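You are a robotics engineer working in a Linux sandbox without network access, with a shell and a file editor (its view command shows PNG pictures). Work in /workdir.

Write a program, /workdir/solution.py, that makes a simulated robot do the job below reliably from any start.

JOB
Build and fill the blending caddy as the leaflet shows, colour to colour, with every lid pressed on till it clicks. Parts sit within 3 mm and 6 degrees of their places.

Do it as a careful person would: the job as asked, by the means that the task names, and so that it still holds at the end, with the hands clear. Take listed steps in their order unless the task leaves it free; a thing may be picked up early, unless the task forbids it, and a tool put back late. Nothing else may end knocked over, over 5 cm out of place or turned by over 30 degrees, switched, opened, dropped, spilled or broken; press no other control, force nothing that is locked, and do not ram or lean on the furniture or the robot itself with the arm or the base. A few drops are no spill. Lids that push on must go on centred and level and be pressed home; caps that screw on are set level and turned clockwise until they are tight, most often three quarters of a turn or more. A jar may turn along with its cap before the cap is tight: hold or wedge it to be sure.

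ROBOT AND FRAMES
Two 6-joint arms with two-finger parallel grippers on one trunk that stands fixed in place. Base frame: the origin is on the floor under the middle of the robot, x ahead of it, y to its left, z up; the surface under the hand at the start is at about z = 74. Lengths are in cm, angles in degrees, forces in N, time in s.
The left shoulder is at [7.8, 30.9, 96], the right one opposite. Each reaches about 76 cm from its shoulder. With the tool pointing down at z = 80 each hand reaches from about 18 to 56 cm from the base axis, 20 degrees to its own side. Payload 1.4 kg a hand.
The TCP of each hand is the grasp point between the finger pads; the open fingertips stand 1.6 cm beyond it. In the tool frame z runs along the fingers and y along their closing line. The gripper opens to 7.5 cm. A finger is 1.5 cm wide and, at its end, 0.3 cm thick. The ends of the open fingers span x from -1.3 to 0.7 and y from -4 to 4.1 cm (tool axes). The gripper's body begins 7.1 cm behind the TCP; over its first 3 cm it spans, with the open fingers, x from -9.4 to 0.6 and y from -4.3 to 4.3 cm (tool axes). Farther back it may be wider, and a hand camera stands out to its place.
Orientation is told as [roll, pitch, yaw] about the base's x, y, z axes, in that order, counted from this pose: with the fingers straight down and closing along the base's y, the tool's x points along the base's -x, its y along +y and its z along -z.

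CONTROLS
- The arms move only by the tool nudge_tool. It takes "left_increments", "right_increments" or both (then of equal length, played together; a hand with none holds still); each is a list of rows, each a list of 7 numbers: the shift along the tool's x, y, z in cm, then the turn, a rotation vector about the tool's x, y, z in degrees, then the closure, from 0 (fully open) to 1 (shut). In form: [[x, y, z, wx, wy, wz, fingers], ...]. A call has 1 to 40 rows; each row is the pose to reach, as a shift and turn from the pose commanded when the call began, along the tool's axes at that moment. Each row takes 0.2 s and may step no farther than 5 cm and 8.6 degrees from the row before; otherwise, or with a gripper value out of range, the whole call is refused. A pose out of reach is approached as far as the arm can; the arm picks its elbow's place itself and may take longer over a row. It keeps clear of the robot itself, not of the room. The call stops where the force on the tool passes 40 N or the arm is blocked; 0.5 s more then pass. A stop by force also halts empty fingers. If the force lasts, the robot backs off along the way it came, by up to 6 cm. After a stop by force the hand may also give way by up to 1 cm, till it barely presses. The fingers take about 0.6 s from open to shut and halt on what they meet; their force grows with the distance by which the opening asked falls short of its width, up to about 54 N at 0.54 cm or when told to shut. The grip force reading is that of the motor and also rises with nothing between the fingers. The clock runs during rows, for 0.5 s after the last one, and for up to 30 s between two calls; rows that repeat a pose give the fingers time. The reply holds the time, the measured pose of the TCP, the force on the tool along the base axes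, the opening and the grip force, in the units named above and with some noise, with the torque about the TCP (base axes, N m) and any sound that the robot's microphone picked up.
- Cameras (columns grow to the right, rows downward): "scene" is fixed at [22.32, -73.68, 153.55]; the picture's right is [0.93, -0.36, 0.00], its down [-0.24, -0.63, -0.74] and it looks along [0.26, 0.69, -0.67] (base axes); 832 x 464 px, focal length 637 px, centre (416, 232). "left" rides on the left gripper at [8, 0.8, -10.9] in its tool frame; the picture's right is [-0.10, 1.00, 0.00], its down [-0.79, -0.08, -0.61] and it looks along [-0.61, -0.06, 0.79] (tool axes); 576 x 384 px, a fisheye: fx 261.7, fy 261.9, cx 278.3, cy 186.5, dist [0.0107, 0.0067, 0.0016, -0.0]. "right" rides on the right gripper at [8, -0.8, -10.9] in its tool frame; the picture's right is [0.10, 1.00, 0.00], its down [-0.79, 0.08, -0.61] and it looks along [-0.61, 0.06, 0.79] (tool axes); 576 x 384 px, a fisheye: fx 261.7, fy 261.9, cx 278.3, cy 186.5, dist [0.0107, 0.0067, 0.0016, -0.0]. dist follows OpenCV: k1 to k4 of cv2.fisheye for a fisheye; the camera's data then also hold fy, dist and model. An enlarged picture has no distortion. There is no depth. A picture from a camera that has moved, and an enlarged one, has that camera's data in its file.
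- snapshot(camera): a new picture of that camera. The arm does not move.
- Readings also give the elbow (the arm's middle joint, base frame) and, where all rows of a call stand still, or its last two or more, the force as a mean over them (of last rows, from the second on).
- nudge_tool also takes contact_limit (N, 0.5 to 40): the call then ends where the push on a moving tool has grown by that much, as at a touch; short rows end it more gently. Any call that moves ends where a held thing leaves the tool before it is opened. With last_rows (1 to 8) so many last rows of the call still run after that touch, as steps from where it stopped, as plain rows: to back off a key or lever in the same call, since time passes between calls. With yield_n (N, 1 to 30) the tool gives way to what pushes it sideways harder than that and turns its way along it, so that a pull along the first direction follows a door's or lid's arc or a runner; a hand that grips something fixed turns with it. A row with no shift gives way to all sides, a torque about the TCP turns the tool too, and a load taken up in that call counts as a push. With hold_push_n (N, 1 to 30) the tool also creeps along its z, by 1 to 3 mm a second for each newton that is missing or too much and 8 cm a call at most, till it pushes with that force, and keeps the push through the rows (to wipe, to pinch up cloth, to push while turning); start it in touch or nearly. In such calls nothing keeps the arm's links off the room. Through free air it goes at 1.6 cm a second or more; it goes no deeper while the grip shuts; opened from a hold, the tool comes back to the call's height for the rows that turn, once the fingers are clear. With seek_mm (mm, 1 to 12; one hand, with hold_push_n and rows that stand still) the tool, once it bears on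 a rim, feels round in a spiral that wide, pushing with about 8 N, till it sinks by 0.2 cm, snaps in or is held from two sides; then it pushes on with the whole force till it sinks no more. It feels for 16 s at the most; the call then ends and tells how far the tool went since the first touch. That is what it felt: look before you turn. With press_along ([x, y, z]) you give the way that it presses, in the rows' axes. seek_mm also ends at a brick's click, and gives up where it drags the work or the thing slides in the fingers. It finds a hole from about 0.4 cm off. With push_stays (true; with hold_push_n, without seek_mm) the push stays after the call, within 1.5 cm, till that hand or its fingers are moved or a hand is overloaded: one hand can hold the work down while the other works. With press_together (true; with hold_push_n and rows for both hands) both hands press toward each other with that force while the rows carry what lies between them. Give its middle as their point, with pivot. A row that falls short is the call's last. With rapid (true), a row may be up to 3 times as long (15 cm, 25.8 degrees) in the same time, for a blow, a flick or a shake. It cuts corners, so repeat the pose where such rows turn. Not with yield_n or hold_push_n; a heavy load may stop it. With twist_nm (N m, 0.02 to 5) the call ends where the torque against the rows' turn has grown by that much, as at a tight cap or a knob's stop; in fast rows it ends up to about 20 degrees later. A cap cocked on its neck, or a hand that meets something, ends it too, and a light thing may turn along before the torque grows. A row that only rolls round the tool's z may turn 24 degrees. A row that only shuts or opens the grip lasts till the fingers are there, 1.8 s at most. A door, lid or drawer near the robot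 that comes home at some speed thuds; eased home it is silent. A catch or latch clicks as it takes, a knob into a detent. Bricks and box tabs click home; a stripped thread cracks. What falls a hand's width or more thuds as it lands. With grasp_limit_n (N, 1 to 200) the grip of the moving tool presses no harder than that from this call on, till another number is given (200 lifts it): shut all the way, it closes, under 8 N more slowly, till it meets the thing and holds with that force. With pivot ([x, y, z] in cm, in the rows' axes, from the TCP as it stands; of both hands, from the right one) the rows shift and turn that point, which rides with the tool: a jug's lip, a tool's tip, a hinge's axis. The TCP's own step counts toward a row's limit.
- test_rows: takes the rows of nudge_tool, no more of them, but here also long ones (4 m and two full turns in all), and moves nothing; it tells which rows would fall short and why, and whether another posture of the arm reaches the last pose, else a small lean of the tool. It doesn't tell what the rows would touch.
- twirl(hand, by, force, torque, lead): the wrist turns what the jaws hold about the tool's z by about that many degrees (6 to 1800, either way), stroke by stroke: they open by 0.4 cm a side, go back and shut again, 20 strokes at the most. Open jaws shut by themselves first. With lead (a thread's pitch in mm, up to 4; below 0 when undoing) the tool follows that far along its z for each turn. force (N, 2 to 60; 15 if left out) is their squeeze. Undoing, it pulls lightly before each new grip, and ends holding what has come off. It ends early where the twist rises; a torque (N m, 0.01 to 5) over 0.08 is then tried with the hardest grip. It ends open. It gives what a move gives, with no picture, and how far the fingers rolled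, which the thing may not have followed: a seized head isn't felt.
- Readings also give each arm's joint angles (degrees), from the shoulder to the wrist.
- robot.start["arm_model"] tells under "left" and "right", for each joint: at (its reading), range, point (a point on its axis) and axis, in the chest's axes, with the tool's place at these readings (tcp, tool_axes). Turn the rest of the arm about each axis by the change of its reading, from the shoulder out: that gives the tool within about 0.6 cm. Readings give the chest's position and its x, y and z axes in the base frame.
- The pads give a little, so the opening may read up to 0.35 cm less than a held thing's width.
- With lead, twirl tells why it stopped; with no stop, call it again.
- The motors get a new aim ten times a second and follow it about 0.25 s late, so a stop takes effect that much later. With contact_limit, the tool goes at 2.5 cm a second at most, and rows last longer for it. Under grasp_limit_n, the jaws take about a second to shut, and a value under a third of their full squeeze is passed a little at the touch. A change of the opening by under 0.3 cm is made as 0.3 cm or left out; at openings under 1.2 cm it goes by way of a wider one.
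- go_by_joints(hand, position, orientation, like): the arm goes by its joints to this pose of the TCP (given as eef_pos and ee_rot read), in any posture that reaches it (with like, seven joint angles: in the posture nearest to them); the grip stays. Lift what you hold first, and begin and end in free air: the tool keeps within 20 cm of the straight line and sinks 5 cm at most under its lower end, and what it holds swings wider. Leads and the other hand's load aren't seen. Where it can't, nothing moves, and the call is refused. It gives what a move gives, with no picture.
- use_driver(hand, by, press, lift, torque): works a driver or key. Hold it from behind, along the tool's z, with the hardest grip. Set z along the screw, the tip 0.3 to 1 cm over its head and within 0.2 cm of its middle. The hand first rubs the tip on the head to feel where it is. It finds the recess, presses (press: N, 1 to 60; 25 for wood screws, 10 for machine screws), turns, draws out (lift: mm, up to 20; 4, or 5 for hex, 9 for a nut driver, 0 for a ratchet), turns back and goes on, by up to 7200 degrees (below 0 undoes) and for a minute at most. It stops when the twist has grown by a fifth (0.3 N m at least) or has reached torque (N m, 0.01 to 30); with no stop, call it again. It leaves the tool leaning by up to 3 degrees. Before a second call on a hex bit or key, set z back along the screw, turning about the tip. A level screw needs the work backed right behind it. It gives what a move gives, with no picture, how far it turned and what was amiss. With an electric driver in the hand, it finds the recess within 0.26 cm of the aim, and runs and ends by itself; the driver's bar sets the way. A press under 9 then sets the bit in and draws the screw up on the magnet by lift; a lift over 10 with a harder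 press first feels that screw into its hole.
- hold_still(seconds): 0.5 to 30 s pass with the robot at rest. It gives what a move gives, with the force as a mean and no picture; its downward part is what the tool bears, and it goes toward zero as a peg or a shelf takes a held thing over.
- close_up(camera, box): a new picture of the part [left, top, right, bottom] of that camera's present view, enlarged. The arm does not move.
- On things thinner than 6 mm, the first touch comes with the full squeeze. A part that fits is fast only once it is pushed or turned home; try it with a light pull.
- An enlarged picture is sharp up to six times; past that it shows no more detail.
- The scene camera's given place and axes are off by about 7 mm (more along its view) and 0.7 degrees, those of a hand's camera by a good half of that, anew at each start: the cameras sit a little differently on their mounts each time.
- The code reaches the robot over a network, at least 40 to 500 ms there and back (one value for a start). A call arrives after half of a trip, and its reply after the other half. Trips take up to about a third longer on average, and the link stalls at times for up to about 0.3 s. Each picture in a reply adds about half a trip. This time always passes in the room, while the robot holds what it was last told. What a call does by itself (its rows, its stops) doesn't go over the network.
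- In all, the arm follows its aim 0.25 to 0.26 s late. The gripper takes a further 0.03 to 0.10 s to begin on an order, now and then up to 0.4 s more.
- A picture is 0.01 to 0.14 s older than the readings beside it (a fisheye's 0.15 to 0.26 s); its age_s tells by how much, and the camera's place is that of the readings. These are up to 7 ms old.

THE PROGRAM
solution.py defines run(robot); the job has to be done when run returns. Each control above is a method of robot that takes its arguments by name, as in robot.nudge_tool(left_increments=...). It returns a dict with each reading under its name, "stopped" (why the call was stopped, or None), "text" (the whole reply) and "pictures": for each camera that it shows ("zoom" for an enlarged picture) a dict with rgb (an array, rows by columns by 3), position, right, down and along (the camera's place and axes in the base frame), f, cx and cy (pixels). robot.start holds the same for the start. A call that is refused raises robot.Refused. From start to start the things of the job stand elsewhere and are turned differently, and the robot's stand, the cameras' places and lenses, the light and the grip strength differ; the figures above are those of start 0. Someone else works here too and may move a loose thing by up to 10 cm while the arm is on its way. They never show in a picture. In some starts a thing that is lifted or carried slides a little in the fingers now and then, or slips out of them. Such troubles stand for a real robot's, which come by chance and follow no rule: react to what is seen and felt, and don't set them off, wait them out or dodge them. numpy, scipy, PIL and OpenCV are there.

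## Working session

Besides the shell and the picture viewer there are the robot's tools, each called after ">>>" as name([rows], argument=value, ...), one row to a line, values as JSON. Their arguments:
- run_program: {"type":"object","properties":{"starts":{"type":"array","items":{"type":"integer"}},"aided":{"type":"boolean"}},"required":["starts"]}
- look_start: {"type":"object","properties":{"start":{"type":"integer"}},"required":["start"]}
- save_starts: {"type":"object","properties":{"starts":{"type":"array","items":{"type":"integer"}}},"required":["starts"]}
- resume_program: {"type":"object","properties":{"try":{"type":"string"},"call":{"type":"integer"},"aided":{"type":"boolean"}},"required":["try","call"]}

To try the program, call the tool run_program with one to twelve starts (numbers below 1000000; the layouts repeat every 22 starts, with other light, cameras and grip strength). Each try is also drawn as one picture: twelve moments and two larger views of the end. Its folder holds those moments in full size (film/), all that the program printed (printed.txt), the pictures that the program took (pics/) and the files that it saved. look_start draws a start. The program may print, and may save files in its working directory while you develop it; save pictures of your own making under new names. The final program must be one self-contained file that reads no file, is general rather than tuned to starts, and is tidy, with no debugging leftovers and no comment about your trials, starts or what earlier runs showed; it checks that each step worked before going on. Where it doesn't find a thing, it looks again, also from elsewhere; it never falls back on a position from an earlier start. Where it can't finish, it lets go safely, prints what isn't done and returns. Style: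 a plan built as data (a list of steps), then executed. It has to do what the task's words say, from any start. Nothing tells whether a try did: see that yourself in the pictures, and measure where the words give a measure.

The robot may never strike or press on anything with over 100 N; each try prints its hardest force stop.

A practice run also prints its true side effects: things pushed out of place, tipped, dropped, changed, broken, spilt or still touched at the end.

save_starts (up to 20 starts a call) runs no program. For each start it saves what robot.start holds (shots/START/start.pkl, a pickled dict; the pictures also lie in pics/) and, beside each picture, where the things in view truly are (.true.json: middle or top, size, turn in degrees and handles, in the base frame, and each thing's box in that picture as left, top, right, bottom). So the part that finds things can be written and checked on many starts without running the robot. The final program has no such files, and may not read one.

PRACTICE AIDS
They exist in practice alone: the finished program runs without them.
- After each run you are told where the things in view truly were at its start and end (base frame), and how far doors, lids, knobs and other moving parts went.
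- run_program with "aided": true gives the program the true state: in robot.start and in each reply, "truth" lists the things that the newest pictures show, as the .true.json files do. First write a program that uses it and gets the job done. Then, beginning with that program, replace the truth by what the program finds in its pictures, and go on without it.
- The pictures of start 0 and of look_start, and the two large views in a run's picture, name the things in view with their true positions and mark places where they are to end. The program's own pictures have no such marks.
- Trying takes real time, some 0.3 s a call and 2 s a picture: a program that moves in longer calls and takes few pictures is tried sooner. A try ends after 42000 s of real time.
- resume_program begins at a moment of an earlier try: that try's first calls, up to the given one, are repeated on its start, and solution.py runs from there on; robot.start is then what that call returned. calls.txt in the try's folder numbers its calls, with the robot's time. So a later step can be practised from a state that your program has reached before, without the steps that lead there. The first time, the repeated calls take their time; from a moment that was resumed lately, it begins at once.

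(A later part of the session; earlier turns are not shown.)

```bash
cd /workdir; cat src/60_scene.py; cat src/00_head.py src/45_hand.py; cat dev/hook.py
```

```text
# ---------------------------------------------------------------- the table

CELL = 0.5
LEVELS = (TABLE + 0.5, BASE_TOP, BASE_TOP + 1.7, BASE_TOP + 7.3)  # the tops on which a fallen part may lie
GRID = np.stack(np.meshgrid(np.arange(14, 72, CELL), np.arange(-62, 62, CELL), 0.0, indexing="ij"), -1)[:, :, 0]


def cell_of(points):
    return np.clip(np.rint((points[..., :2] - GRID[0, 0, :2]) / CELL), 0, np.array(GRID.shape[:2]) - 1).astype(int)


def footprint(points, margin=0.0):
    """The cells of the map that lie under these points' hull or within a margin of it."""
    mask = np.ones(GRID.shape[:2], np.uint8)
    cv2.fillConvexPoly(mask, cv2.convexHull(cell_of(points)[:, ::-1].astype(np.int32)), 0)
    return cv2.distanceTransform(mask, cv2.DIST_L2, 5) * CELL <= margin


def depth_in(mask):
    """For each cell, how far it lies inside the mask (below zero: outside)."""
    inner, outer = (cv2.distanceTransform(m.astype(np.uint8), cv2.DIST_L2, 5) for m in (mask, ~mask))
    return (inner - outer + np.where(mask, -0.5, 0.5)) * CELL


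def vote(views, height, test):
    """For each cell, in what share of the views that show it its colour at this height passes the test."""
    points, yes, total = GRID + Z * height, 0, 0
    for view in views:
        steep = unit(view.eye - points)[..., 2] > 0.5
        seen = steep & view.shows(points.reshape(-1, 3)).reshape(steep.shape)
        yes, total = yes + seen * test(view.colours(points)), total + seen
    return yes / np.maximum(total, 1)


def slab(points, margin, top):
    """The smallest level box round these points, as a shape and its pose."""
    centre, size, angle = cv2.minAreaRect(points[:, :2].astype(np.float32))
    size = np.r_[np.add(size, 2 * margin), top - TABLE]
    return box(size, (0, 0, -size[2] / 2)), flat(*centre, top, rad(angle))


def find_leaflet(views):
    """The board that leans behind the work, by its two rows of drawings, as a list of shape and pose."""
    lean, columns = rot(Y * rad(29)), (15, 5, -5, -15)
    inked = [(0, y + aside, z) for y in columns for z in (5.5, 8, 19) for aside in (-2, 2)]
    blank = [(0, y + aside, z) for y in columns for z in (1.8, 15.2, 24) for aside in (-2, 2)]
    feet = np.array([(x, y, TABLE) for x in np.arange(48, 86, 1.5) for y in np.arange(-40, 46, 1.5)])
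    yaws = rad(np.arange(-40, 41, 5))
    scores = np.zeros((len(yaws), len(feet)))
    for view, (k, yaw) in itertools.product(views, enumerate(yaws)):
        for points, sign in ((inked, 1), (blank, -1)):
            scores[k] += sign * view.lookup(view.ink, feet[:, None] + points @ (rot(Z * yaw) @ lean).T).mean(1)
    k, foot = np.unravel_index(scores.argmax(), scores.shape)
    board = box((3, 45, 33), (0, 0, 15))
    return [(board, pose(rot(Z * yaws[k]) @ lean, feet[foot]))] if scores.max() > 0.8 else []


class Scene:
    """What is known of the things on the table."""

    def __init__(self):
        self.base = Part("base", None, base_shape(), np.eye(4))
        self.parts = {part.name: part for part in kit()}
        self.trays, self.rack, self.leaflet = [], [], []
        self.bare = self.mats = self.table = np.ones(GRID.shape[:2], bool)

    def chart(self, views):
        """Finds the leaflet, the trays, the bare table round the base, and so the table's extent."""
        self.leaflet = find_leaflet(views)
        mat = depth_in(vote(views, MAT, lambda hsv: likeness(hsv, "mat") > 0.5) > 0.45) > 0.7
        count, labels = cv2.connectedComponents((depth_in(mat) > -4).astype(np.uint8))
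        mats = [GRID[mat & (labels == k)] for k in range(1, count)]
        self.trays, self.mats = [slab(cells, 1.3, MAT) for cells in mats if len(cells) * CELL ** 2 > 60], mat
        plain = vote(views, TABLE, lambda hsv: (hsv[..., 1] < 0.13) & (hsv[..., 2] > 0.36)) > 0.45
        plain |= footprint(apply(self.base.T, self.base.shape.points), 1.0)
        labels = cv2.connectedComponents((depth_in(plain) > 1).astype(np.uint8))[1]
        self.bare = depth_in(labels == labels[tuple(cell_of(self.base.T[:3, 3]))]) > -1.2
        trays = [apply(T, shape.points) for shape, T in self.trays]
        self.table = footprint(np.vstack([GRID[self.bare], *trays]), 0.0)
        for points in trays + [apply(T, shape.points) for shape, T in self.leaflet]:
            self.bare &= ~footprint(points)

    def loose(self, without=()):
        return [part for part in self.parts.values()
                if part.carrier is None and part.local is not None and part not in without]

    def seat_of(self, part):
        """A part's seat in the base's frame, moved along with the part that is to bear it."""
        support = self.parts.get(part.support)
        if support is None or support.carrier is not self.base:
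            return part.seat
        return levelled(support.local, 0) @ inv(levelled(support.seat, 0)) @ part.seat

    def caddy(self, without=(), awaited=None):
        """The base and what has been set on it, as one shape.

        Edges at which two parts touch are left out, and those that an awaited part is to meet count the most.
        """
        parts = [part for part in self.parts.values() if part.carrier is self.base and part not in without]
        whole = joined([(self.base.shape, np.eye(4))] + [(part.shape, part.local) for part in parts])
        owners = np.repeat([self.base] + parts, [len(part.shape.rows) for part in [self.base] + parts])
        points, weights = whole.rows[:, :3], whole.rows[:, 15]
        for part in parts:
            weights *= np.where(owners == part, 0.3, ~part.touches(points, part.local))
        if awaited:
            weights[awaited.touches(points, self.seat_of(awaited))] *= 6
        whole.rows = whole.rows[weights > 0]
        return whole

    def ground(self):
        """What fingertips may come very close to."""
        base = [(self.base.shape, self.base.T)] if self.base.local is not None else []
        return joined([(TABLETOP, np.eye(4))] + base + self.trays + self.rack + self.leaflet)

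    def things(self, without=()):
        """The parts that are in no hand."""
        parts = self.loose(without)
        parts += [part for part in self.parts.values() if part.carrier is self.base and part not in without]
        return joined([(TABLETOP, shift(-9 * Z))] + [(part.shape, part.T) for part in parts])

    def fixtures(self, without=()):
        """The solids of the parts that are in no hand, and of the rack."""
        return self.things(without).solids[1:] + [solid for shape, T in self.rack for solid in placed(shape.solids, T)]

    def blockers(self, without=()):
        """The solids that may hide a part from a camera."""
        there = self.base.local is not None and self.base not in without
        return self.fixtures(without) + (placed(self.base.shape.solids, self.base.T) if there else [])

    def taken(self, points, without=()):
        """Which of these points are in or just over another known thing."""
        solids = self.fixtures(without)
        return np.min([outside(points, solid) for solid in solids] or [np.full(len(points), 9)], axis=0) < 0.25

    def vacant(self, cells, without=()):
        """For each cell of the map, how far it lies inside these cells and from the loose parts."""
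        cells = cells & self.table & (GRID[..., 0] > 20)
        for part in self.loose(without):
            cells = cells & ~footprint(apply(part.T, part.shape.points), 0.5)
        return depth_in(cells)

    def clearings(self, part):
        """Spots near a part's seat where there is room to lay it down, each with the map of that room."""
        seat, spots = (self.base.T @ part.seat)[:3, 3], []
        beside = ~footprint(apply(self.base.T, self.base.shape.points), 0.5)
        for cells, height in ((self.bare, TABLE), (self.mats, MAT)):
            depth = self.vacant(cells & beside, [part])
            spots += [(spot + Z * height, depth) for spot in GRID[::8, ::8][depth[::8, ::8] > 3.2]]
        return sorted(spots, key=lambda entry: norm(entry[0] - seat))[:24]

    def lying(self, part, T):
        """The ways in which a small part seen at T may lie: flat, or leaning on the edge of a tray."""
        for shape, tray in self.trays:
            local, half = apply(inv(tray), T[:3, 3])[:2], shape.points[:, :2].max(0)
            out = local - np.clip(local, 1 - half, half - 1)
            if norm(out) < 3.5:
                leaning = turned(levelled(T, TABLE + 0.65), np.cross(Z, unit(tray[:3, :2] @ out)) * rad(20), T[:3, 3])
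                return [levelled(T, MAT)] + [leaning] * int(norm(out) > 0) + [levelled(T, TABLE)] * int(norm(out) > 2)
        return [levelled(T, TABLE)]

    def posts(self, views):
        """The likeliest poses of boards that stand on a tray, by where all views see wood at several heights."""
        wood = np.mean([vote(views, MAT + height, lambda hsv: likeness(hsv, "wood")) for height in (2, 3.5, 5, 6.5)], 0)
        free = (depth_in(self.mats) > -3) & ~self.taken((GRID + Z * (MAT + 3)).reshape(-1, 3)).reshape(wood.shape)
        yaws, board, found = rad(np.arange(0, 180, 10)), np.linspace(-2 * Y, 2 * Y, 7), []
        cells = GRID[free]
        scores = np.zeros((len(yaws), len(cells)))
        for (k, yaw), (x, weight) in itertools.product(enumerate(yaws), ((0, 1), (-2, -0.3), (2, -0.3))):
            scores[k] += weight * wood[tuple(cell_of(cells[:, None] + (board + X * x) @ rot(Z * yaw).T).T)].mean(0)
        while len(found) < 5 and scores.size and scores.max() > 0.3:
            k, cell = np.unravel_index(scores.argmax(), scores.shape)
            found.append(flat(*cells[cell, :2], MAT, yaws[k]))
            scores[:, norm(cells - cells[cell], axis=1) < 4] = 0
        return found

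    def guesses(self, part, views, cells):
        """The merit, view and pose of each fit of a part that is worth a closer look."""
        rest, small = shift(Z * part.kind.foot), part.kind in (CUBE, LID)
        spots = GRID[cells]
        spots = spots[~self.taken(spots + apply(rest, part.centre), [part])]
        solids, fits = self.blockers([part]), []
        posts = self.posts(views) if part.kind is UPRIGHT else []
        if part.kind is BLENDER:
            solids = solids + [hull(corners((200, 200, 1), Z * (part.kind.foot + HANDLE - 0.9)))]
        for view in views:
            for T in posts or candidates(view, part.shape, rest, spots, 2 if part.kind is RAIL else 4, solids):
                for guess in self.lying(part, T) if small else [T]:
                    found = fit(view, part.shape, guess, spread(0.4, 0.3, 5 if small else 1.5, 7), solids)
                    if found.good(0.4, 20):
                        fits.append((merit(found) - 0.005 * norm(view.eye - T[:3, 3]), view, found.T))
        return fits

    def spot(self, parts, views, cells):
        """Gives each of these parts the likeliest place on these cells that no other part has."""
        ranked = []
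        for part in parts:
            part.put(None)
        for part in parts:
            fits = self.guesses(part, views, cells)
            for score, view, T in fits:
                backing = [s for s, other, U in fits if other is not view and norm(U[:2, 3] - T[:2, 3]) < 1.8]
                ranked.append((score + 0.4 * max(backing + [0.2]), part, T))
        for _, part, T in sorted(ranked, key=lambda entry: -entry[0]):
            if part.local is None and not self.taken(apply(T, part.centre)[None])[0]:
                part.put(T)

    def sightings(self, part, view, spots, count):
        """Rough poses in which a part may have come to rest on these spots, by the colours in a view."""
        solids, below = self.blockers([part]), self.below(part)
        rests = [shift(Z * height) for height in (part.kind.foot, BASE_TOP + part.seat[2, 3])]
        rests += [raised(T, level) for T in part.rests() for level in LEVELS]
        found = []
        for rest in rests:
            for T in candidates(view, part.shape, rest, spots, count, solids):
                new = all(apart(T, other) > 1 for other in found)
                if new and room(below, part.shape, T) < 1.3 and not self.buried(part, T):
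                    found.append(T)
        return found

    def below(self, part):
        return joined([(self.ground(), np.eye(4)), (self.things([part]), np.eye(4))])

    def buried(self, part, T):
        """Whether a part at T would have its middle inside something else."""
        return clearance(apply(T, part.centre)[None], [*TABLETOP.solids, *self.blockers([part])]) < -0.15

    def recognise(self, part, view, around, radius):
        """The best fit in a near view of a part that may lie in any way within a radius of a point."""
        solids, below = self.blockers([part]), self.below(part)
        spots = GRID[self.table & (norm(GRID[..., :2] - around[:2], axis=2) < radius)]

        def tried(T, turn):
            middle = apply(T, part.centre)
            sigma = hinged(np.eye(3), T[:3, 3] - middle) @ spread(0.3, 1, 6, 4 if part.kind is RAIL else 9)
            sigma[:3, 2] = 1.2 * unit(middle - view.eye)
            found = fit(view, part.shape, turned(T, turn, middle), sigma, solids)
            afloat = max(room(below, part.shape, found.T), TABLE - apply(found.T, part.shape.points)[:, 2].min())
            found.share *= np.clip(1.8 - afloat, 0, 1) * (not self.buried(part, found.T))
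            return found

        fits = [Fit(np.eye(4))]
        for T in self.sightings(part, view, spots, 3):
            yaws = range(0, 360, 180 if part.kind is UPRIGHT else 30) if 0.5 < tilt_of(T) < 2 else (0, 30, 60)
            fits += [tried(T, Z * rad(yaw)) for yaw in yaws[:1 if part.kind is RAIL else None]]
            if max(fits, key=evidence).good(0.9, 150):
                break
        for _ in range(2):
            leads = sorted(fits, key=lambda found: found.count * found.share)[-3:]
            if not max(fits, key=evidence).good(0.9, 100):
                leans = [rot(Z * k * math.pi / 4) @ X * rad(8 if part.kind is RAIL else 20) for k in range(8)]
                fits += [tried(lead.T, lean) for lead in leads for lean in leans if lead.good(0.3, 10)]
        return max(fits, key=evidence)

    def hints(self, part, views):
        """A few points at which wide views show something like a part that is lying in any way."""
        solids, points = self.blockers([part]), []
        fits = [fit(view, part.shape, T, spread(0.5, 0.6, 5, 10), solids)
                for view in views for T in self.sightings(part, view, GRID[self.table], 2)]
        for found in sorted(fits, key=lambda found: found.count * found.share, reverse=True):
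            point = apply(found.T, part.centre)
            if all(norm(point - other) > 5 for other in points):
                points.append(point)
        return points[:3]

    def spot_all(self, views):
        """Finds the rail, the blenders that hang side by side in their rack, and then the rest."""
        blenders = [part for part in self.parts.values() if part.kind is BLENDER]
        self.spot([self.parts["rail"]] + blenders, views, self.table)
        seen = {part: part.T[:3, 3] for part in blenders if part.local is not None}
        rows = [[part for part in seen if norm(seen[part] - point) < 20] for point in seen.values()]
        row = max(rows, key=len, default=[])
        if len(row) > 2:
            self.spot([part for part in blenders if part not in row], views,
                      footprint(np.array([seen[part] for part in row]), 6))
            feet = np.array([part.T[:3, 3] for part in blenders if part.local is not None])
            along = np.linalg.svd(feet[:, :2] - feet[:, :2].mean(0))[2][0]
            top = flat(*feet[:, :2].mean(0), np.median(feet[:, 2]) + HANDLE, math.atan2(along[1], along[0]))
            self.rack = [(box((25, 4.4, 7), -3.5 * Z), top)]
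        self.spot([part for part in self.parts.values() if part.kind in (CUBE, LID, UPRIGHT)], views, self.table)


TABLETOP = box((200, 200, 10), (0, 0, TABLE - 5))


"""Builds and fills the blending caddy.

Every part is located by fitting its outline to enlarged hand-camera pictures,
carried to its place, lined up with it by eye and then eased home.
Lengths are in cm, angles in radians unless they pass through rad() or deg().
"""
import contextlib
import functools
import itertools
import math
from dataclasses import dataclass, field, replace

import cv2
import numpy as np
from scipy.optimize import least_squares
from scipy.spatial import ConvexHull
from scipy.spatial.transform import Rotation

rad, deg, norm = np.radians, np.degrees, np.linalg.norm
X, Y, Z = np.eye(3)
TABLE = 74.0
COLOURS = ("pink", "orange", "yellow", "teal", "purple")


class Trouble(Exception):
    """A step did not go as it should."""


# ---------------------------------------------------------------- the hand

OPEN = 7.5
# Cuts through a finger: z, back x, front x, thickness.
FINGER = ((1.6, -0.55, 0.65, 0.25), (-1.2, -3.1, 0.65, 0.72), (-3.4, -5.0, 0.65, 1.6), (-5.3, -9.4, 0.65, 2.35),
          (-6.9, -9.4, 0.65, 2.35))
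FINGERTIP = np.array([(-0.55, 0, 1.6), (0.65, 0, 1.6)])
BETWEEN_PADS = np.array([(x, 0, z) for x in (-0.55, 0, 0.65) for z in (0, 0.8, 1.6)])
# Where the robot keeps its hands from going: its stand and the mounts of its shoulders.
TRUNK = [hull(corners((35, 120, 60), (0, 0, 57)))] + [hull(corners((40, 14, 24), (0, y, 90))) for y in (-31, 31)]


@functools.lru_cache(256)
def hand_shape(gap):
    """The hand in the tool's frame. Its solids leave out the camera, whose view they block."""
    cuts = [np.array([(x, gap / 2 + y, z) for x in (back, front) for y in (0, thick)])
            for z, back, front, thick in FINGER]
    pieces = [np.vstack(pair) * (1, side, 1) for pair in zip(cuts, cuts[1:]) for side in (1, -1)]
    pieces += [corners((10.2, 8.8, 3), (-4.4, 0, -7.9)), corners((7.6, 5.8, 12), (-5.4, 0, -15))]
    shape = Shape()
    for piece in pieces:
        shape.solid(piece)
    shape.done()
    camera = [corners((3.2, 4.6, 3.2), (8.5, 0, -11.8)), corners((8, 1, 1), (3, 0, -12))]
    points = [skin(piece, 0.7 if k < 2 else 2.5) for k, piece in enumerate(pieces + camera)]
    shape.points = np.unique(np.vstack(points).round(2), axis=0)
    return shape


def fingers_shape(gap):
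    """The outline of the fingers as the hand's own camera sees it."""
    shape, face = Shape(0.15), unit(X - Z)
    edges = (((0.70, 2.06, -4.5), (0.66, 0.80, -1.4), Y), ((0.62, 0.70, -0.8), (0.65, 0.27, 1.45), Y),
             ((-0.52, -0.025, 1.4), (-3.75, 0.12, -2.5), -Y), ((0.6, 0.02, 1.44), (0.6, 0.18, 1.44), Z))
    for mirror in np.array([(1, 1, 1), (1, -1, 1)]):
        for start, end, out in edges:
            shape.line((start + Y * gap / 2) * mirror, (end + Y * gap / 2) * mirror, face, out * mirror,
                       PAINT, "dark", weight=4 if out is Z else 1)
    return shape.done()


def pinch(tips, yaw, pitch, bite):
    """The tool's pose with the fingertips reaching down to a point and gripping the stretch above it."""
    T = pose(rot(Z * yaw) @ rot(Y * pitch) @ DOWN, tips) @ shift((-0.05, 0, bite / 2 - 1.6))
    return raised(T, tips[2] - apply(T, FINGERTIP)[:, 2].min())



# ================= development hook =================
import pickle, time, os, traceback
np.set_printoptions(precision=2,suppress=True,linewidth=200)
_log=open('log.txt','w'); _print=print
def print(*a,**k):
    k.pop('flush',0); _print(*a,**k,file=_log,flush=True)
    if str(a[0]).startswith(('Not done','Done') if D.quiet else ('Trying','Sliding','Not done','Done')): _print(*a)
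class D: n=0; fits=[]; truth=None; B=None; t0=time.time(); views=[]; keep=True
def mm(s): return '[%s|%s]'%(' '.join('%.1f'%(10*x) for x in s[:3]),' '.join('%.1f'%deg(x) for x in s[3:]))
_fit=fit
def fit(view,shape,guess,sigma,solids=(),*a,**k):
    f=_fit(view,shape,guess,sigma,solids,*a,**k); view.last=(shape,f,solids); return f
def _draw(view):
    im=np.clip(255*(np.maximum(view.image,0)/max(0.5,np.percentile(view.image,99)))**0.75,0,255).astype('u1')[:,:,::-1].copy()
    for shape,f,solids in view.shown:
        idx,P,px,*_=visible_edges(view,shape,f.T,solids); hit=dict(zip(f.debug[0],f.debug[4])) if hasattr(f,'debug') else {}
        for i,p in zip(idx,px): cv2.circle(im,(int(p[0]*8),int(p[1]*8)),8,(0,255,0) if hit.get(i,0)>0.5 else (0,0,255),-1,cv2.LINE_AA,3)
    cv2.imwrite('v%03d.jpg'%view.n,im,[1,88])
_enl=Arm.enlarge
def enlarge(self,box):
    rb=self.robot; box_=box
    class R:
        def close_up(s,**k):
            r=rb.close_up(**k); D.truth=r.get('truth'); D.pic=r['pictures']['zoom']; return r
    self.robot=R()
    try: v=_enl(self,box)
    finally: self.robot=rb
    D.n+=1; v.n=D.n; v.shown=[]; v.side=self.side
    if D.keep:
        p=dict(D.pic); p['rgb']=cv2.imencode('.jpg',p['rgb'],[1,97])[1]
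        pickle.dump(dict(pic=p,side=self.side,white=self.white,T=v.T,tool=self.T,q=v.q,gap=v.gap,truth=D.truth,state=_state()),open('v%03d.pkl'%D.n,'wb'))
    return v
def _state():
    B=D.B; return dict(base=B.base.local,parts={k:(p.local,getattr(p.carrier,'side',None) or (p.carrier and 'base')) for k,p in B.scene.parts.items()},
        trays=[(s.vertices,T) for s,T in B.scene.trays],rack=[(s.vertices,T) for s,T in B.scene.rack],arms={a.side:(a.offsets,a.mount,a.root) for a in B.arms})
Arm.enlarge=enlarge
def _see(name):
    old=getattr(Builder,name)
    def new(self,view,*a,**k):
        p=self.base if name=='see_caddy' else a[0]; T0=p.T; view.last=None
        try: return old(self,view,*a,**k)
        finally:
            if view.last and p.local is not None:
                shape,f,solids=view.last
                if name=='see_seated': return_=None
                view.shown.append(view.last); _draw(view); s=between(T0,f.T if name=='see_seated' else p.T)
                if name=='see_held' and p.carrier is not None: R=p.carrier.T[:3,:3]; s=np.r_[R.T@s[:3],R.T@s[3:]]
                print(f'    v{view.n} {name[4:]} {f.share:.2f}/{f.count:.0f} {mm(s)}')
    setattr(Builder,name,new)
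for _n in('see_caddy','see_held','see_loose'): _see(_n)
_rec=Scene.recognise
def recognise(self,part,view,*a):
    t=time.process_time(); f=_rec(self,part,view,*a)
    if hasattr(f,'debug'): view.shown.append((part.shape,f,self.blockers([part]))); _draw(view)
    print(f'    v{view.n} recognise {part.name} {f.share:.2f}/{f.count:.0f} at',apply(f.T,part.centre),'tilt %.0f'%deg(tilt_of(f.T)),'cpu %.1f'%(time.process_time()-t),true_abs(part)); return f
Scene.recognise=recognise
def true_name(part):
    w=part.name.split(); return 'tool rail' if w[0]=='rail' else 'wooden upright' if w[1]=='upright' else w[0]+' '+{'cube':'ink cube','lid':'lid','blender':'mini blender'}[w[1]]
def true_abs(part): return ' '.join(f"TRUE {t['centre']} tilt {t['tilt']}" for t in D.truth or () if t['name']==true_name(part))
def true_rel(part):
    if not D.truth: return ''
    nm=true_name(part)
    b=[t for t in D.truth if t['name']=='caddy base']; c=[t for t in D.truth if t['name']==nm]
    if not b or not c: return ''
    B=flat(*b[0]['centre'][:2],76,rad(b[0]['yaw'])); o=[]
    for t in c: o.append((apply(inv(B),t['centre'])-part.seat[:3,3]-Z*t['size'][2]/2,t))
    d,t=min(o,key=lambda e:norm(e[0])); return f" TRUE {10*d} yaw {(t['yaw']-b[0]['yaw']+45)%90-45:.0f} tilt {t['tilt']}"
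_lu=Builder.line_up
def line_up(self,part,seat):
    _lu(self,part,seat); print('   line',mm(between(seat,inv(self.base.T)@part.T)),true_rel(part))
Builder.line_up=line_up
_ss=Builder.see_seated
def see_seated(self,view,part):
    r=_ss(self,view,part); view.shown.append((part.shape,r[0],self.scene.blockers([part]))); _draw(view); print(f'   v{view.n} seated',f'{r[0].share:.2f}/{r[0].count:.0f}',mm(r[1]),true_rel(part)); return r
Builder.see_seated=see_seated
_lo=Builder.lower
def lower(arm,T,entry,force):
    h=_lo(arm,T,entry,force); print('   lower %.2f of %.2f'%(h,entry),mm(between(T,arm.T)),'F',arm.force.round(1)); return h
Builder.lower=staticmethod(lower)
_play=Arm.play
def play(self,path,**o):
    try: _play(self,path,**o)
    except Trouble as e: print('   !play',e); raise
    finally:
        extra=[l for l in self.reply['text'].split('\n') if l.startswith('heard')]
        if extra: print('   heard',extra,'F',self.force.round(1))
        if D.verbose and D.verbose(): print('      .',len(path),self.T[:3,3],'lead',deg(self.aim-self.q).round(1),'F',self.force.round(1),'gap',self.gap)
Arm.play=play
def _in(*names):
    import sys; f=sys._getframe()
    while f:
        if f.f_code.co_name in names: return True
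        f=f.f_back
D.verbose=None
def _step(name):
    old=getattr(Builder,name)
    def new(self,*a,**k):
        D.B=self; print(f'{name} {getattr(a[0],"name","") if a else ""} t={max(x.reply["t"] for x in self.arms):.0f} real={time.time()-D.t0:.0f} cpu={time.process_time():.0f}',flush=True); return old(self,*a,**k)
    setattr(Builder,name,new)
for _n in('drag','pick','insert','press','search','lay_down','review','look_all_over'): _step(_n)
_bg=Planner.best_grip
def best_grip(self,*a,**k):
    t=time.process_time(); g=_bg(self,*a,**k)
    if g is None: print('   no grip',a[1].T[:3,3],'tilt %.0f'%deg(tilt_of(a[1].T)),'cpu %.1f'%(time.process_time()-t)); return g
    print(f'   grip {"" if g.direct else "REGRIP "}set {self.setting(g.arm,a[1],g.G,g.width).cost:.1f} cpu {time.process_time()-t:.1f} {g.arm.side} pitch {-deg(tilt_of(g.G@pose(DOWN)))*np.sign(g.G[2,0]):.0f} width {g.width} open {g.opening:.1f} cost {g.cost:.1f} at',a[1].T[:3,3],'tilt %.0f'%deg(tilt_of(a[1].T))); return g
Planner.best_grip=best_grip
_init=Builder.__init__
def init(self,robot): D.B=self; _init(self,robot)
Builder.__init__=init
D.drop=0; D.dropped=set(); D.quiet=False
_swing=Arm.swing
def swing(self,postures,pace=3.5,rest=2):
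    p=D.B.load(self) if hasattr(D.B,'scene') else None
    if not hasattr(D,'rng'): D.rng=np.random.default_rng(int(abs(self.robot.start['left_eef_pos'][0])*100)+getattr(D,'seed',0))
    if p and p.name not in D.dropped and _in('insert'):
        D.dropped.add(p.name)
        if D.rng.random()<D.drop*(2 if p.kind in(UPRIGHT,RAIL) else 1):
            path=[]
            for q in postures: path+=self.ramp(path[-1] if path else self.aim,q,pace)
            k=int(D.rng.integers(1,len(path)+1)); self.play(path[:k])
            self.closure=max(0,1-(self.gap+1.5)/OPEN); self.play((path[k:]+path[-1:]*3)[:2]); self.play([self.aim]*3); self.closure=1.0
            print('DROP',p.name,'from',p.middle,'at',k,'of',len(path))
            raise Trouble('TEST DROP')
    return _swing(self,postures,pace,rest)
Arm.swing=swing
_perform=perform
def perform(builder,step):
    ok=_perform(builder,step)
    if not ok: print('Not done STEP',step.words)
    return ok
_run=run
def run(robot):
    try: _run(robot)
    except Exception: print('CRASH',traceback.format_exc()); raise
    print('END t=%.0f real=%.0f cpu=%.0f'%(max(a.reply['t'] for a in D.B.arms),time.time()-D.t0,time.process_time()))
```

```bash
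cd /workdir; tail -40 runs/024_start5/log.txt | cut -c1-200; echo ------; sed -n '45,120p' runs/024_start6/log.txt | cut -c1-200
```

```text
   no grip [19.5  40.31 73.45] tilt 10 cpu 1.1
Trying to press the yellow lid on: there is no way to take the yellow lid to its place.
search yellow lid t=636 real=809 cpu=63
    v73 recognise yellow lid 1.00/190 at [19.18 39.75 74.17] tilt 11 cpu 2.9 
pick yellow lid t=641 real=819 cpu=67
   no grip [19.1  39.68 73.63] tilt 11 cpu 0.7
Trying to press the yellow lid on: there is no way to take the yellow lid to its place.
search yellow lid t=651 real=825 cpu=68
    v74 recognise yellow lid 0.95/190 at [19.56 40.19 74.01] tilt 10 cpu 0.4 
pick yellow lid t=656 real=833 cpu=69
   no grip [19.56 40.29 73.47] tilt 10 cpu 1.1
Trying to press the yellow lid on: there is no way to take the yellow lid to its place.
search yellow lid t=661 real=837 cpu=71
    v75 recognise yellow lid 1.00/176 at [19.37 39.88 74.58] tilt 1 cpu 0.3 
pick yellow lid t=667 real=844 cpu=72
   no grip [19.37 39.88 74.03] tilt 1 cpu 0.8
Trying to press the yellow lid on: there is no way to take the yellow lid to its place.
search yellow lid t=672 real=847 cpu=73
    v76 recognise yellow lid 0.95/190 at [19.58 40.16 74.  ] tilt 10 cpu 0.4 
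pick yellow lid t=679 real=855 cpu=75
   no grip [19.57 40.25 73.46] tilt 10 cpu 1.2
Trying to press the yellow lid on: there is no way to take the yellow lid to its place.
search yellow lid t=684 real=860 cpu=76
    v77 recognise yellow lid 1.00/176 at [19.38 39.68 74.48] tilt 1 cpu 0.3 
pick yellow lid t=687 real=865 cpu=77
   no grip [19.37 39.69 73.93] tilt 1 cpu 0.7
Trying to press the yellow lid on: there is no way to take the yellow lid to its place.
search yellow lid t=692 real=869 cpu=78
    v78 recognise yellow lid 1.00/176 at [19.36 39.67 74.54] tilt 1 cpu 0.2 
pick yellow lid t=695 real=873 cpu=79
   no grip [19.36 39.68 73.99] tilt 1 cpu 0.8
Trying to press the yellow lid on: there is no way to take the yellow lid to its place.
search yellow lid t=700 real=877 cpu=80
    v79 recognise yellow lid 1.00/176 at [19.35 39.67 74.55] tilt 2 cpu 0.4 
pick yellow lid t=703 real=882 cpu=81
   no grip [19.34 39.68 74.  ] tilt 2 cpu 0.9
Trying to press the yellow lid on: there is no way to take the yellow lid to its place.
Not done STEP press the yellow lid on
Not done: press the yellow lid on; press the teal lid on; press the purple lid on; stand the first upright in its slot; stand the second upright in its slot; lay the rail on the uprights; hang the pin
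END t=711 real=888 cpu=82
------
    v31 held 0.93/170 [1.3 0.4 -0.8|0.1 -0.1 0.2]
insert orange cube t=314 real=394 cpu=43
DROP orange cube from [31.65 32.86 81.47] at 9 of 27
Trying to set the orange ink cube in its pocket: TEST DROP.
search orange cube t=329 real=407 cpu=44
    v32 recognise orange cube 0.94/130 at [22.6  32.66 75.83] tilt 94 cpu 4.3 TRUE [21.9, 32.6, 75.6] tilt 90
    v33 recognise orange cube 0.83/147 at [22.76 32.67 75.75] tilt 87 cpu 5.0 TRUE [21.9, 32.6, 75.6] tilt 90
    v34 recognise orange cube 0.82/116 at [22.77 32.57 75.59] tilt 92 cpu 5.6 TRUE [21.9, 32.6, 75.6] tilt 90
pick orange cube t=358 real=450 cpu=61
   no grip [22.39 33.33 75.88] tilt 94 cpu 0.3
Trying to set the orange ink cube in its pocket: there is no way to take the orange cube to its place.
search orange cube t=370 real=457 cpu=62
    v35 recognise orange cube 0.86/185 at [22.63 32.54 75.44] tilt 91 cpu 5.6 TRUE [21.9, 32.6, 75.6] tilt 90
pick orange cube t=375 real=469 cpu=68
   no grip [22.42 33.21 75.46] tilt 91 cpu 0.3
Trying to set the orange ink cube in its pocket: there is no way to take the orange cube to its place.
search orange cube t=385 real=476 cpu=69
    v36 recognise orange cube 0.83/161 at [22.6  32.42 75.46] tilt 90 cpu 5.8 TRUE [21.9, 32.6, 75.6] tilt 90
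    v37 recognise orange cube 0.85/184 at [22.69 32.6  75.64] tilt 91 cpu 6.1 TRUE [21.9, 32.6, 75.6] tilt 90
    v38 recognise orange cube 0.71/187 at [22.18 32.78 76.64] tilt 98 cpu 6.1 TRUE [21.9, 32.6, 75.6] tilt 90
pick orange cube t=418 real=549 cpu=88
   no grip [22.49 33.27 75.65] tilt 91 cpu 0.4
Trying to set the orange ink cube in its pocket: there is no way to take the orange cube to its place.
search orange cube t=431 real=557 cpu=89
    v39 recognise orange cube 0.85/184 at [22.67 32.57 75.47] tilt 91 cpu 6.2 TRUE [21.9, 32.6, 75.6] tilt 90
    v40 recognise orange cube 0.78/165 at [22.7  32.54 76.3 ] tilt 88 cpu 5.8 TRUE [21.9, 32.6, 75.6] tilt 90
    v41 recognise orange cube 0.85/114 at [22.26 32.59 76.77] tilt 104 cpu 5.4 TRUE [21.9, 32.6, 75.6] tilt 90
pick orange cube t=470 real=616 cpu=108
   no grip [22.46 33.24 75.48] tilt 91 cpu 0.3
Trying to set the orange ink cube in its pocket: there is no way to take the orange cube to its place.
search orange cube t=483 real=623 cpu=109
    v42 recognise orange cube 0.99/179 at [22.42 32.63 76.01] tilt 90 cpu 1.8 TRUE [21.9, 32.6, 75.6] tilt 90
pick orange cube t=495 real=637 cpu=112
   no grip [22.21 33.3  76.01] tilt 90 cpu 0.3
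Trying to set the orange ink cube in its pocket: there is no way to take the orange cube to its place.
search orange cube t=501 real=641 cpu=112
    v43 recognise orange cube 0.90/152 at [22.82 32.56 76.1 ] tilt 89 cpu 1.4 TRUE [21.9, 32.6, 75.6] tilt 90
pick orange cube t=506 real=650 cpu=115
   no grip [22.63 33.24 76.08] tilt 89 cpu 0.3
Trying to set the orange ink cube in its pocket: there is no way to take the orange cube to its place.
search orange cube t=514 real=655 cpu=116
    v44 recognise orange cube 0.95/201 at [22.54 32.42 75.75] tilt 90 cpu 1.8 TRUE [21.9, 32.6, 75.6] tilt 90
pick orange cube t=521 real=665 cpu=119
   no grip [22.31 33.08 75.75] tilt 90 cpu 0.3
Trying to set the orange ink cube in its pocket: there is no way to take the orange cube to its place.
search orange cube t=527 real=669 cpu=119
    v45 recognise orange cube 0.91/148 at [22.62 32.63 75.87] tilt 87 cpu 3.2 TRUE [21.9, 32.6, 75.6] tilt 90
    v46 recognise orange cube 0.88/117 at [21.34 34.05 75.16] tilt 85 cpu 4.8 TRUE [21.9, 32.6, 75.6] tilt 90
    v47 recognise orange cube 0.92/95 at [31.71 27.19 75.96] tilt 169 cpu 5.8 TRUE [21.9, 32.6, 75.6] tilt 90
pick orange cube t=557 real=712 cpu=134
   no grip [22.42 33.3  75.83] tilt 87 cpu 0.3
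Trying to set the orange ink cube in its pocket: there is no way to take the orange cube to its place.
search orange cube t=570 real=720 cpu=134
    v48 recognise orange cube 0.93/151 at [22.52 32.54 75.93] tilt 87 cpu 1.4 TRUE [21.9, 32.6, 75.6] tilt 90
pick orange cube t=581 real=731 cpu=137
   no grip [22.31 33.21 75.9 ] tilt 87 cpu 0.4
Trying to set the orange ink cube in its pocket: there is no way to take the orange cube to its place.
Not done STEP set the orange ink cube in its pocket
Not done: set the orange ink cube in its pocket; set the yellow ink cube in its pocket; set the teal ink cube in its pocket; set the purple ink cube in its pocket; press the pink lid on; press the ora
END t=590 real=737 cpu=138
```

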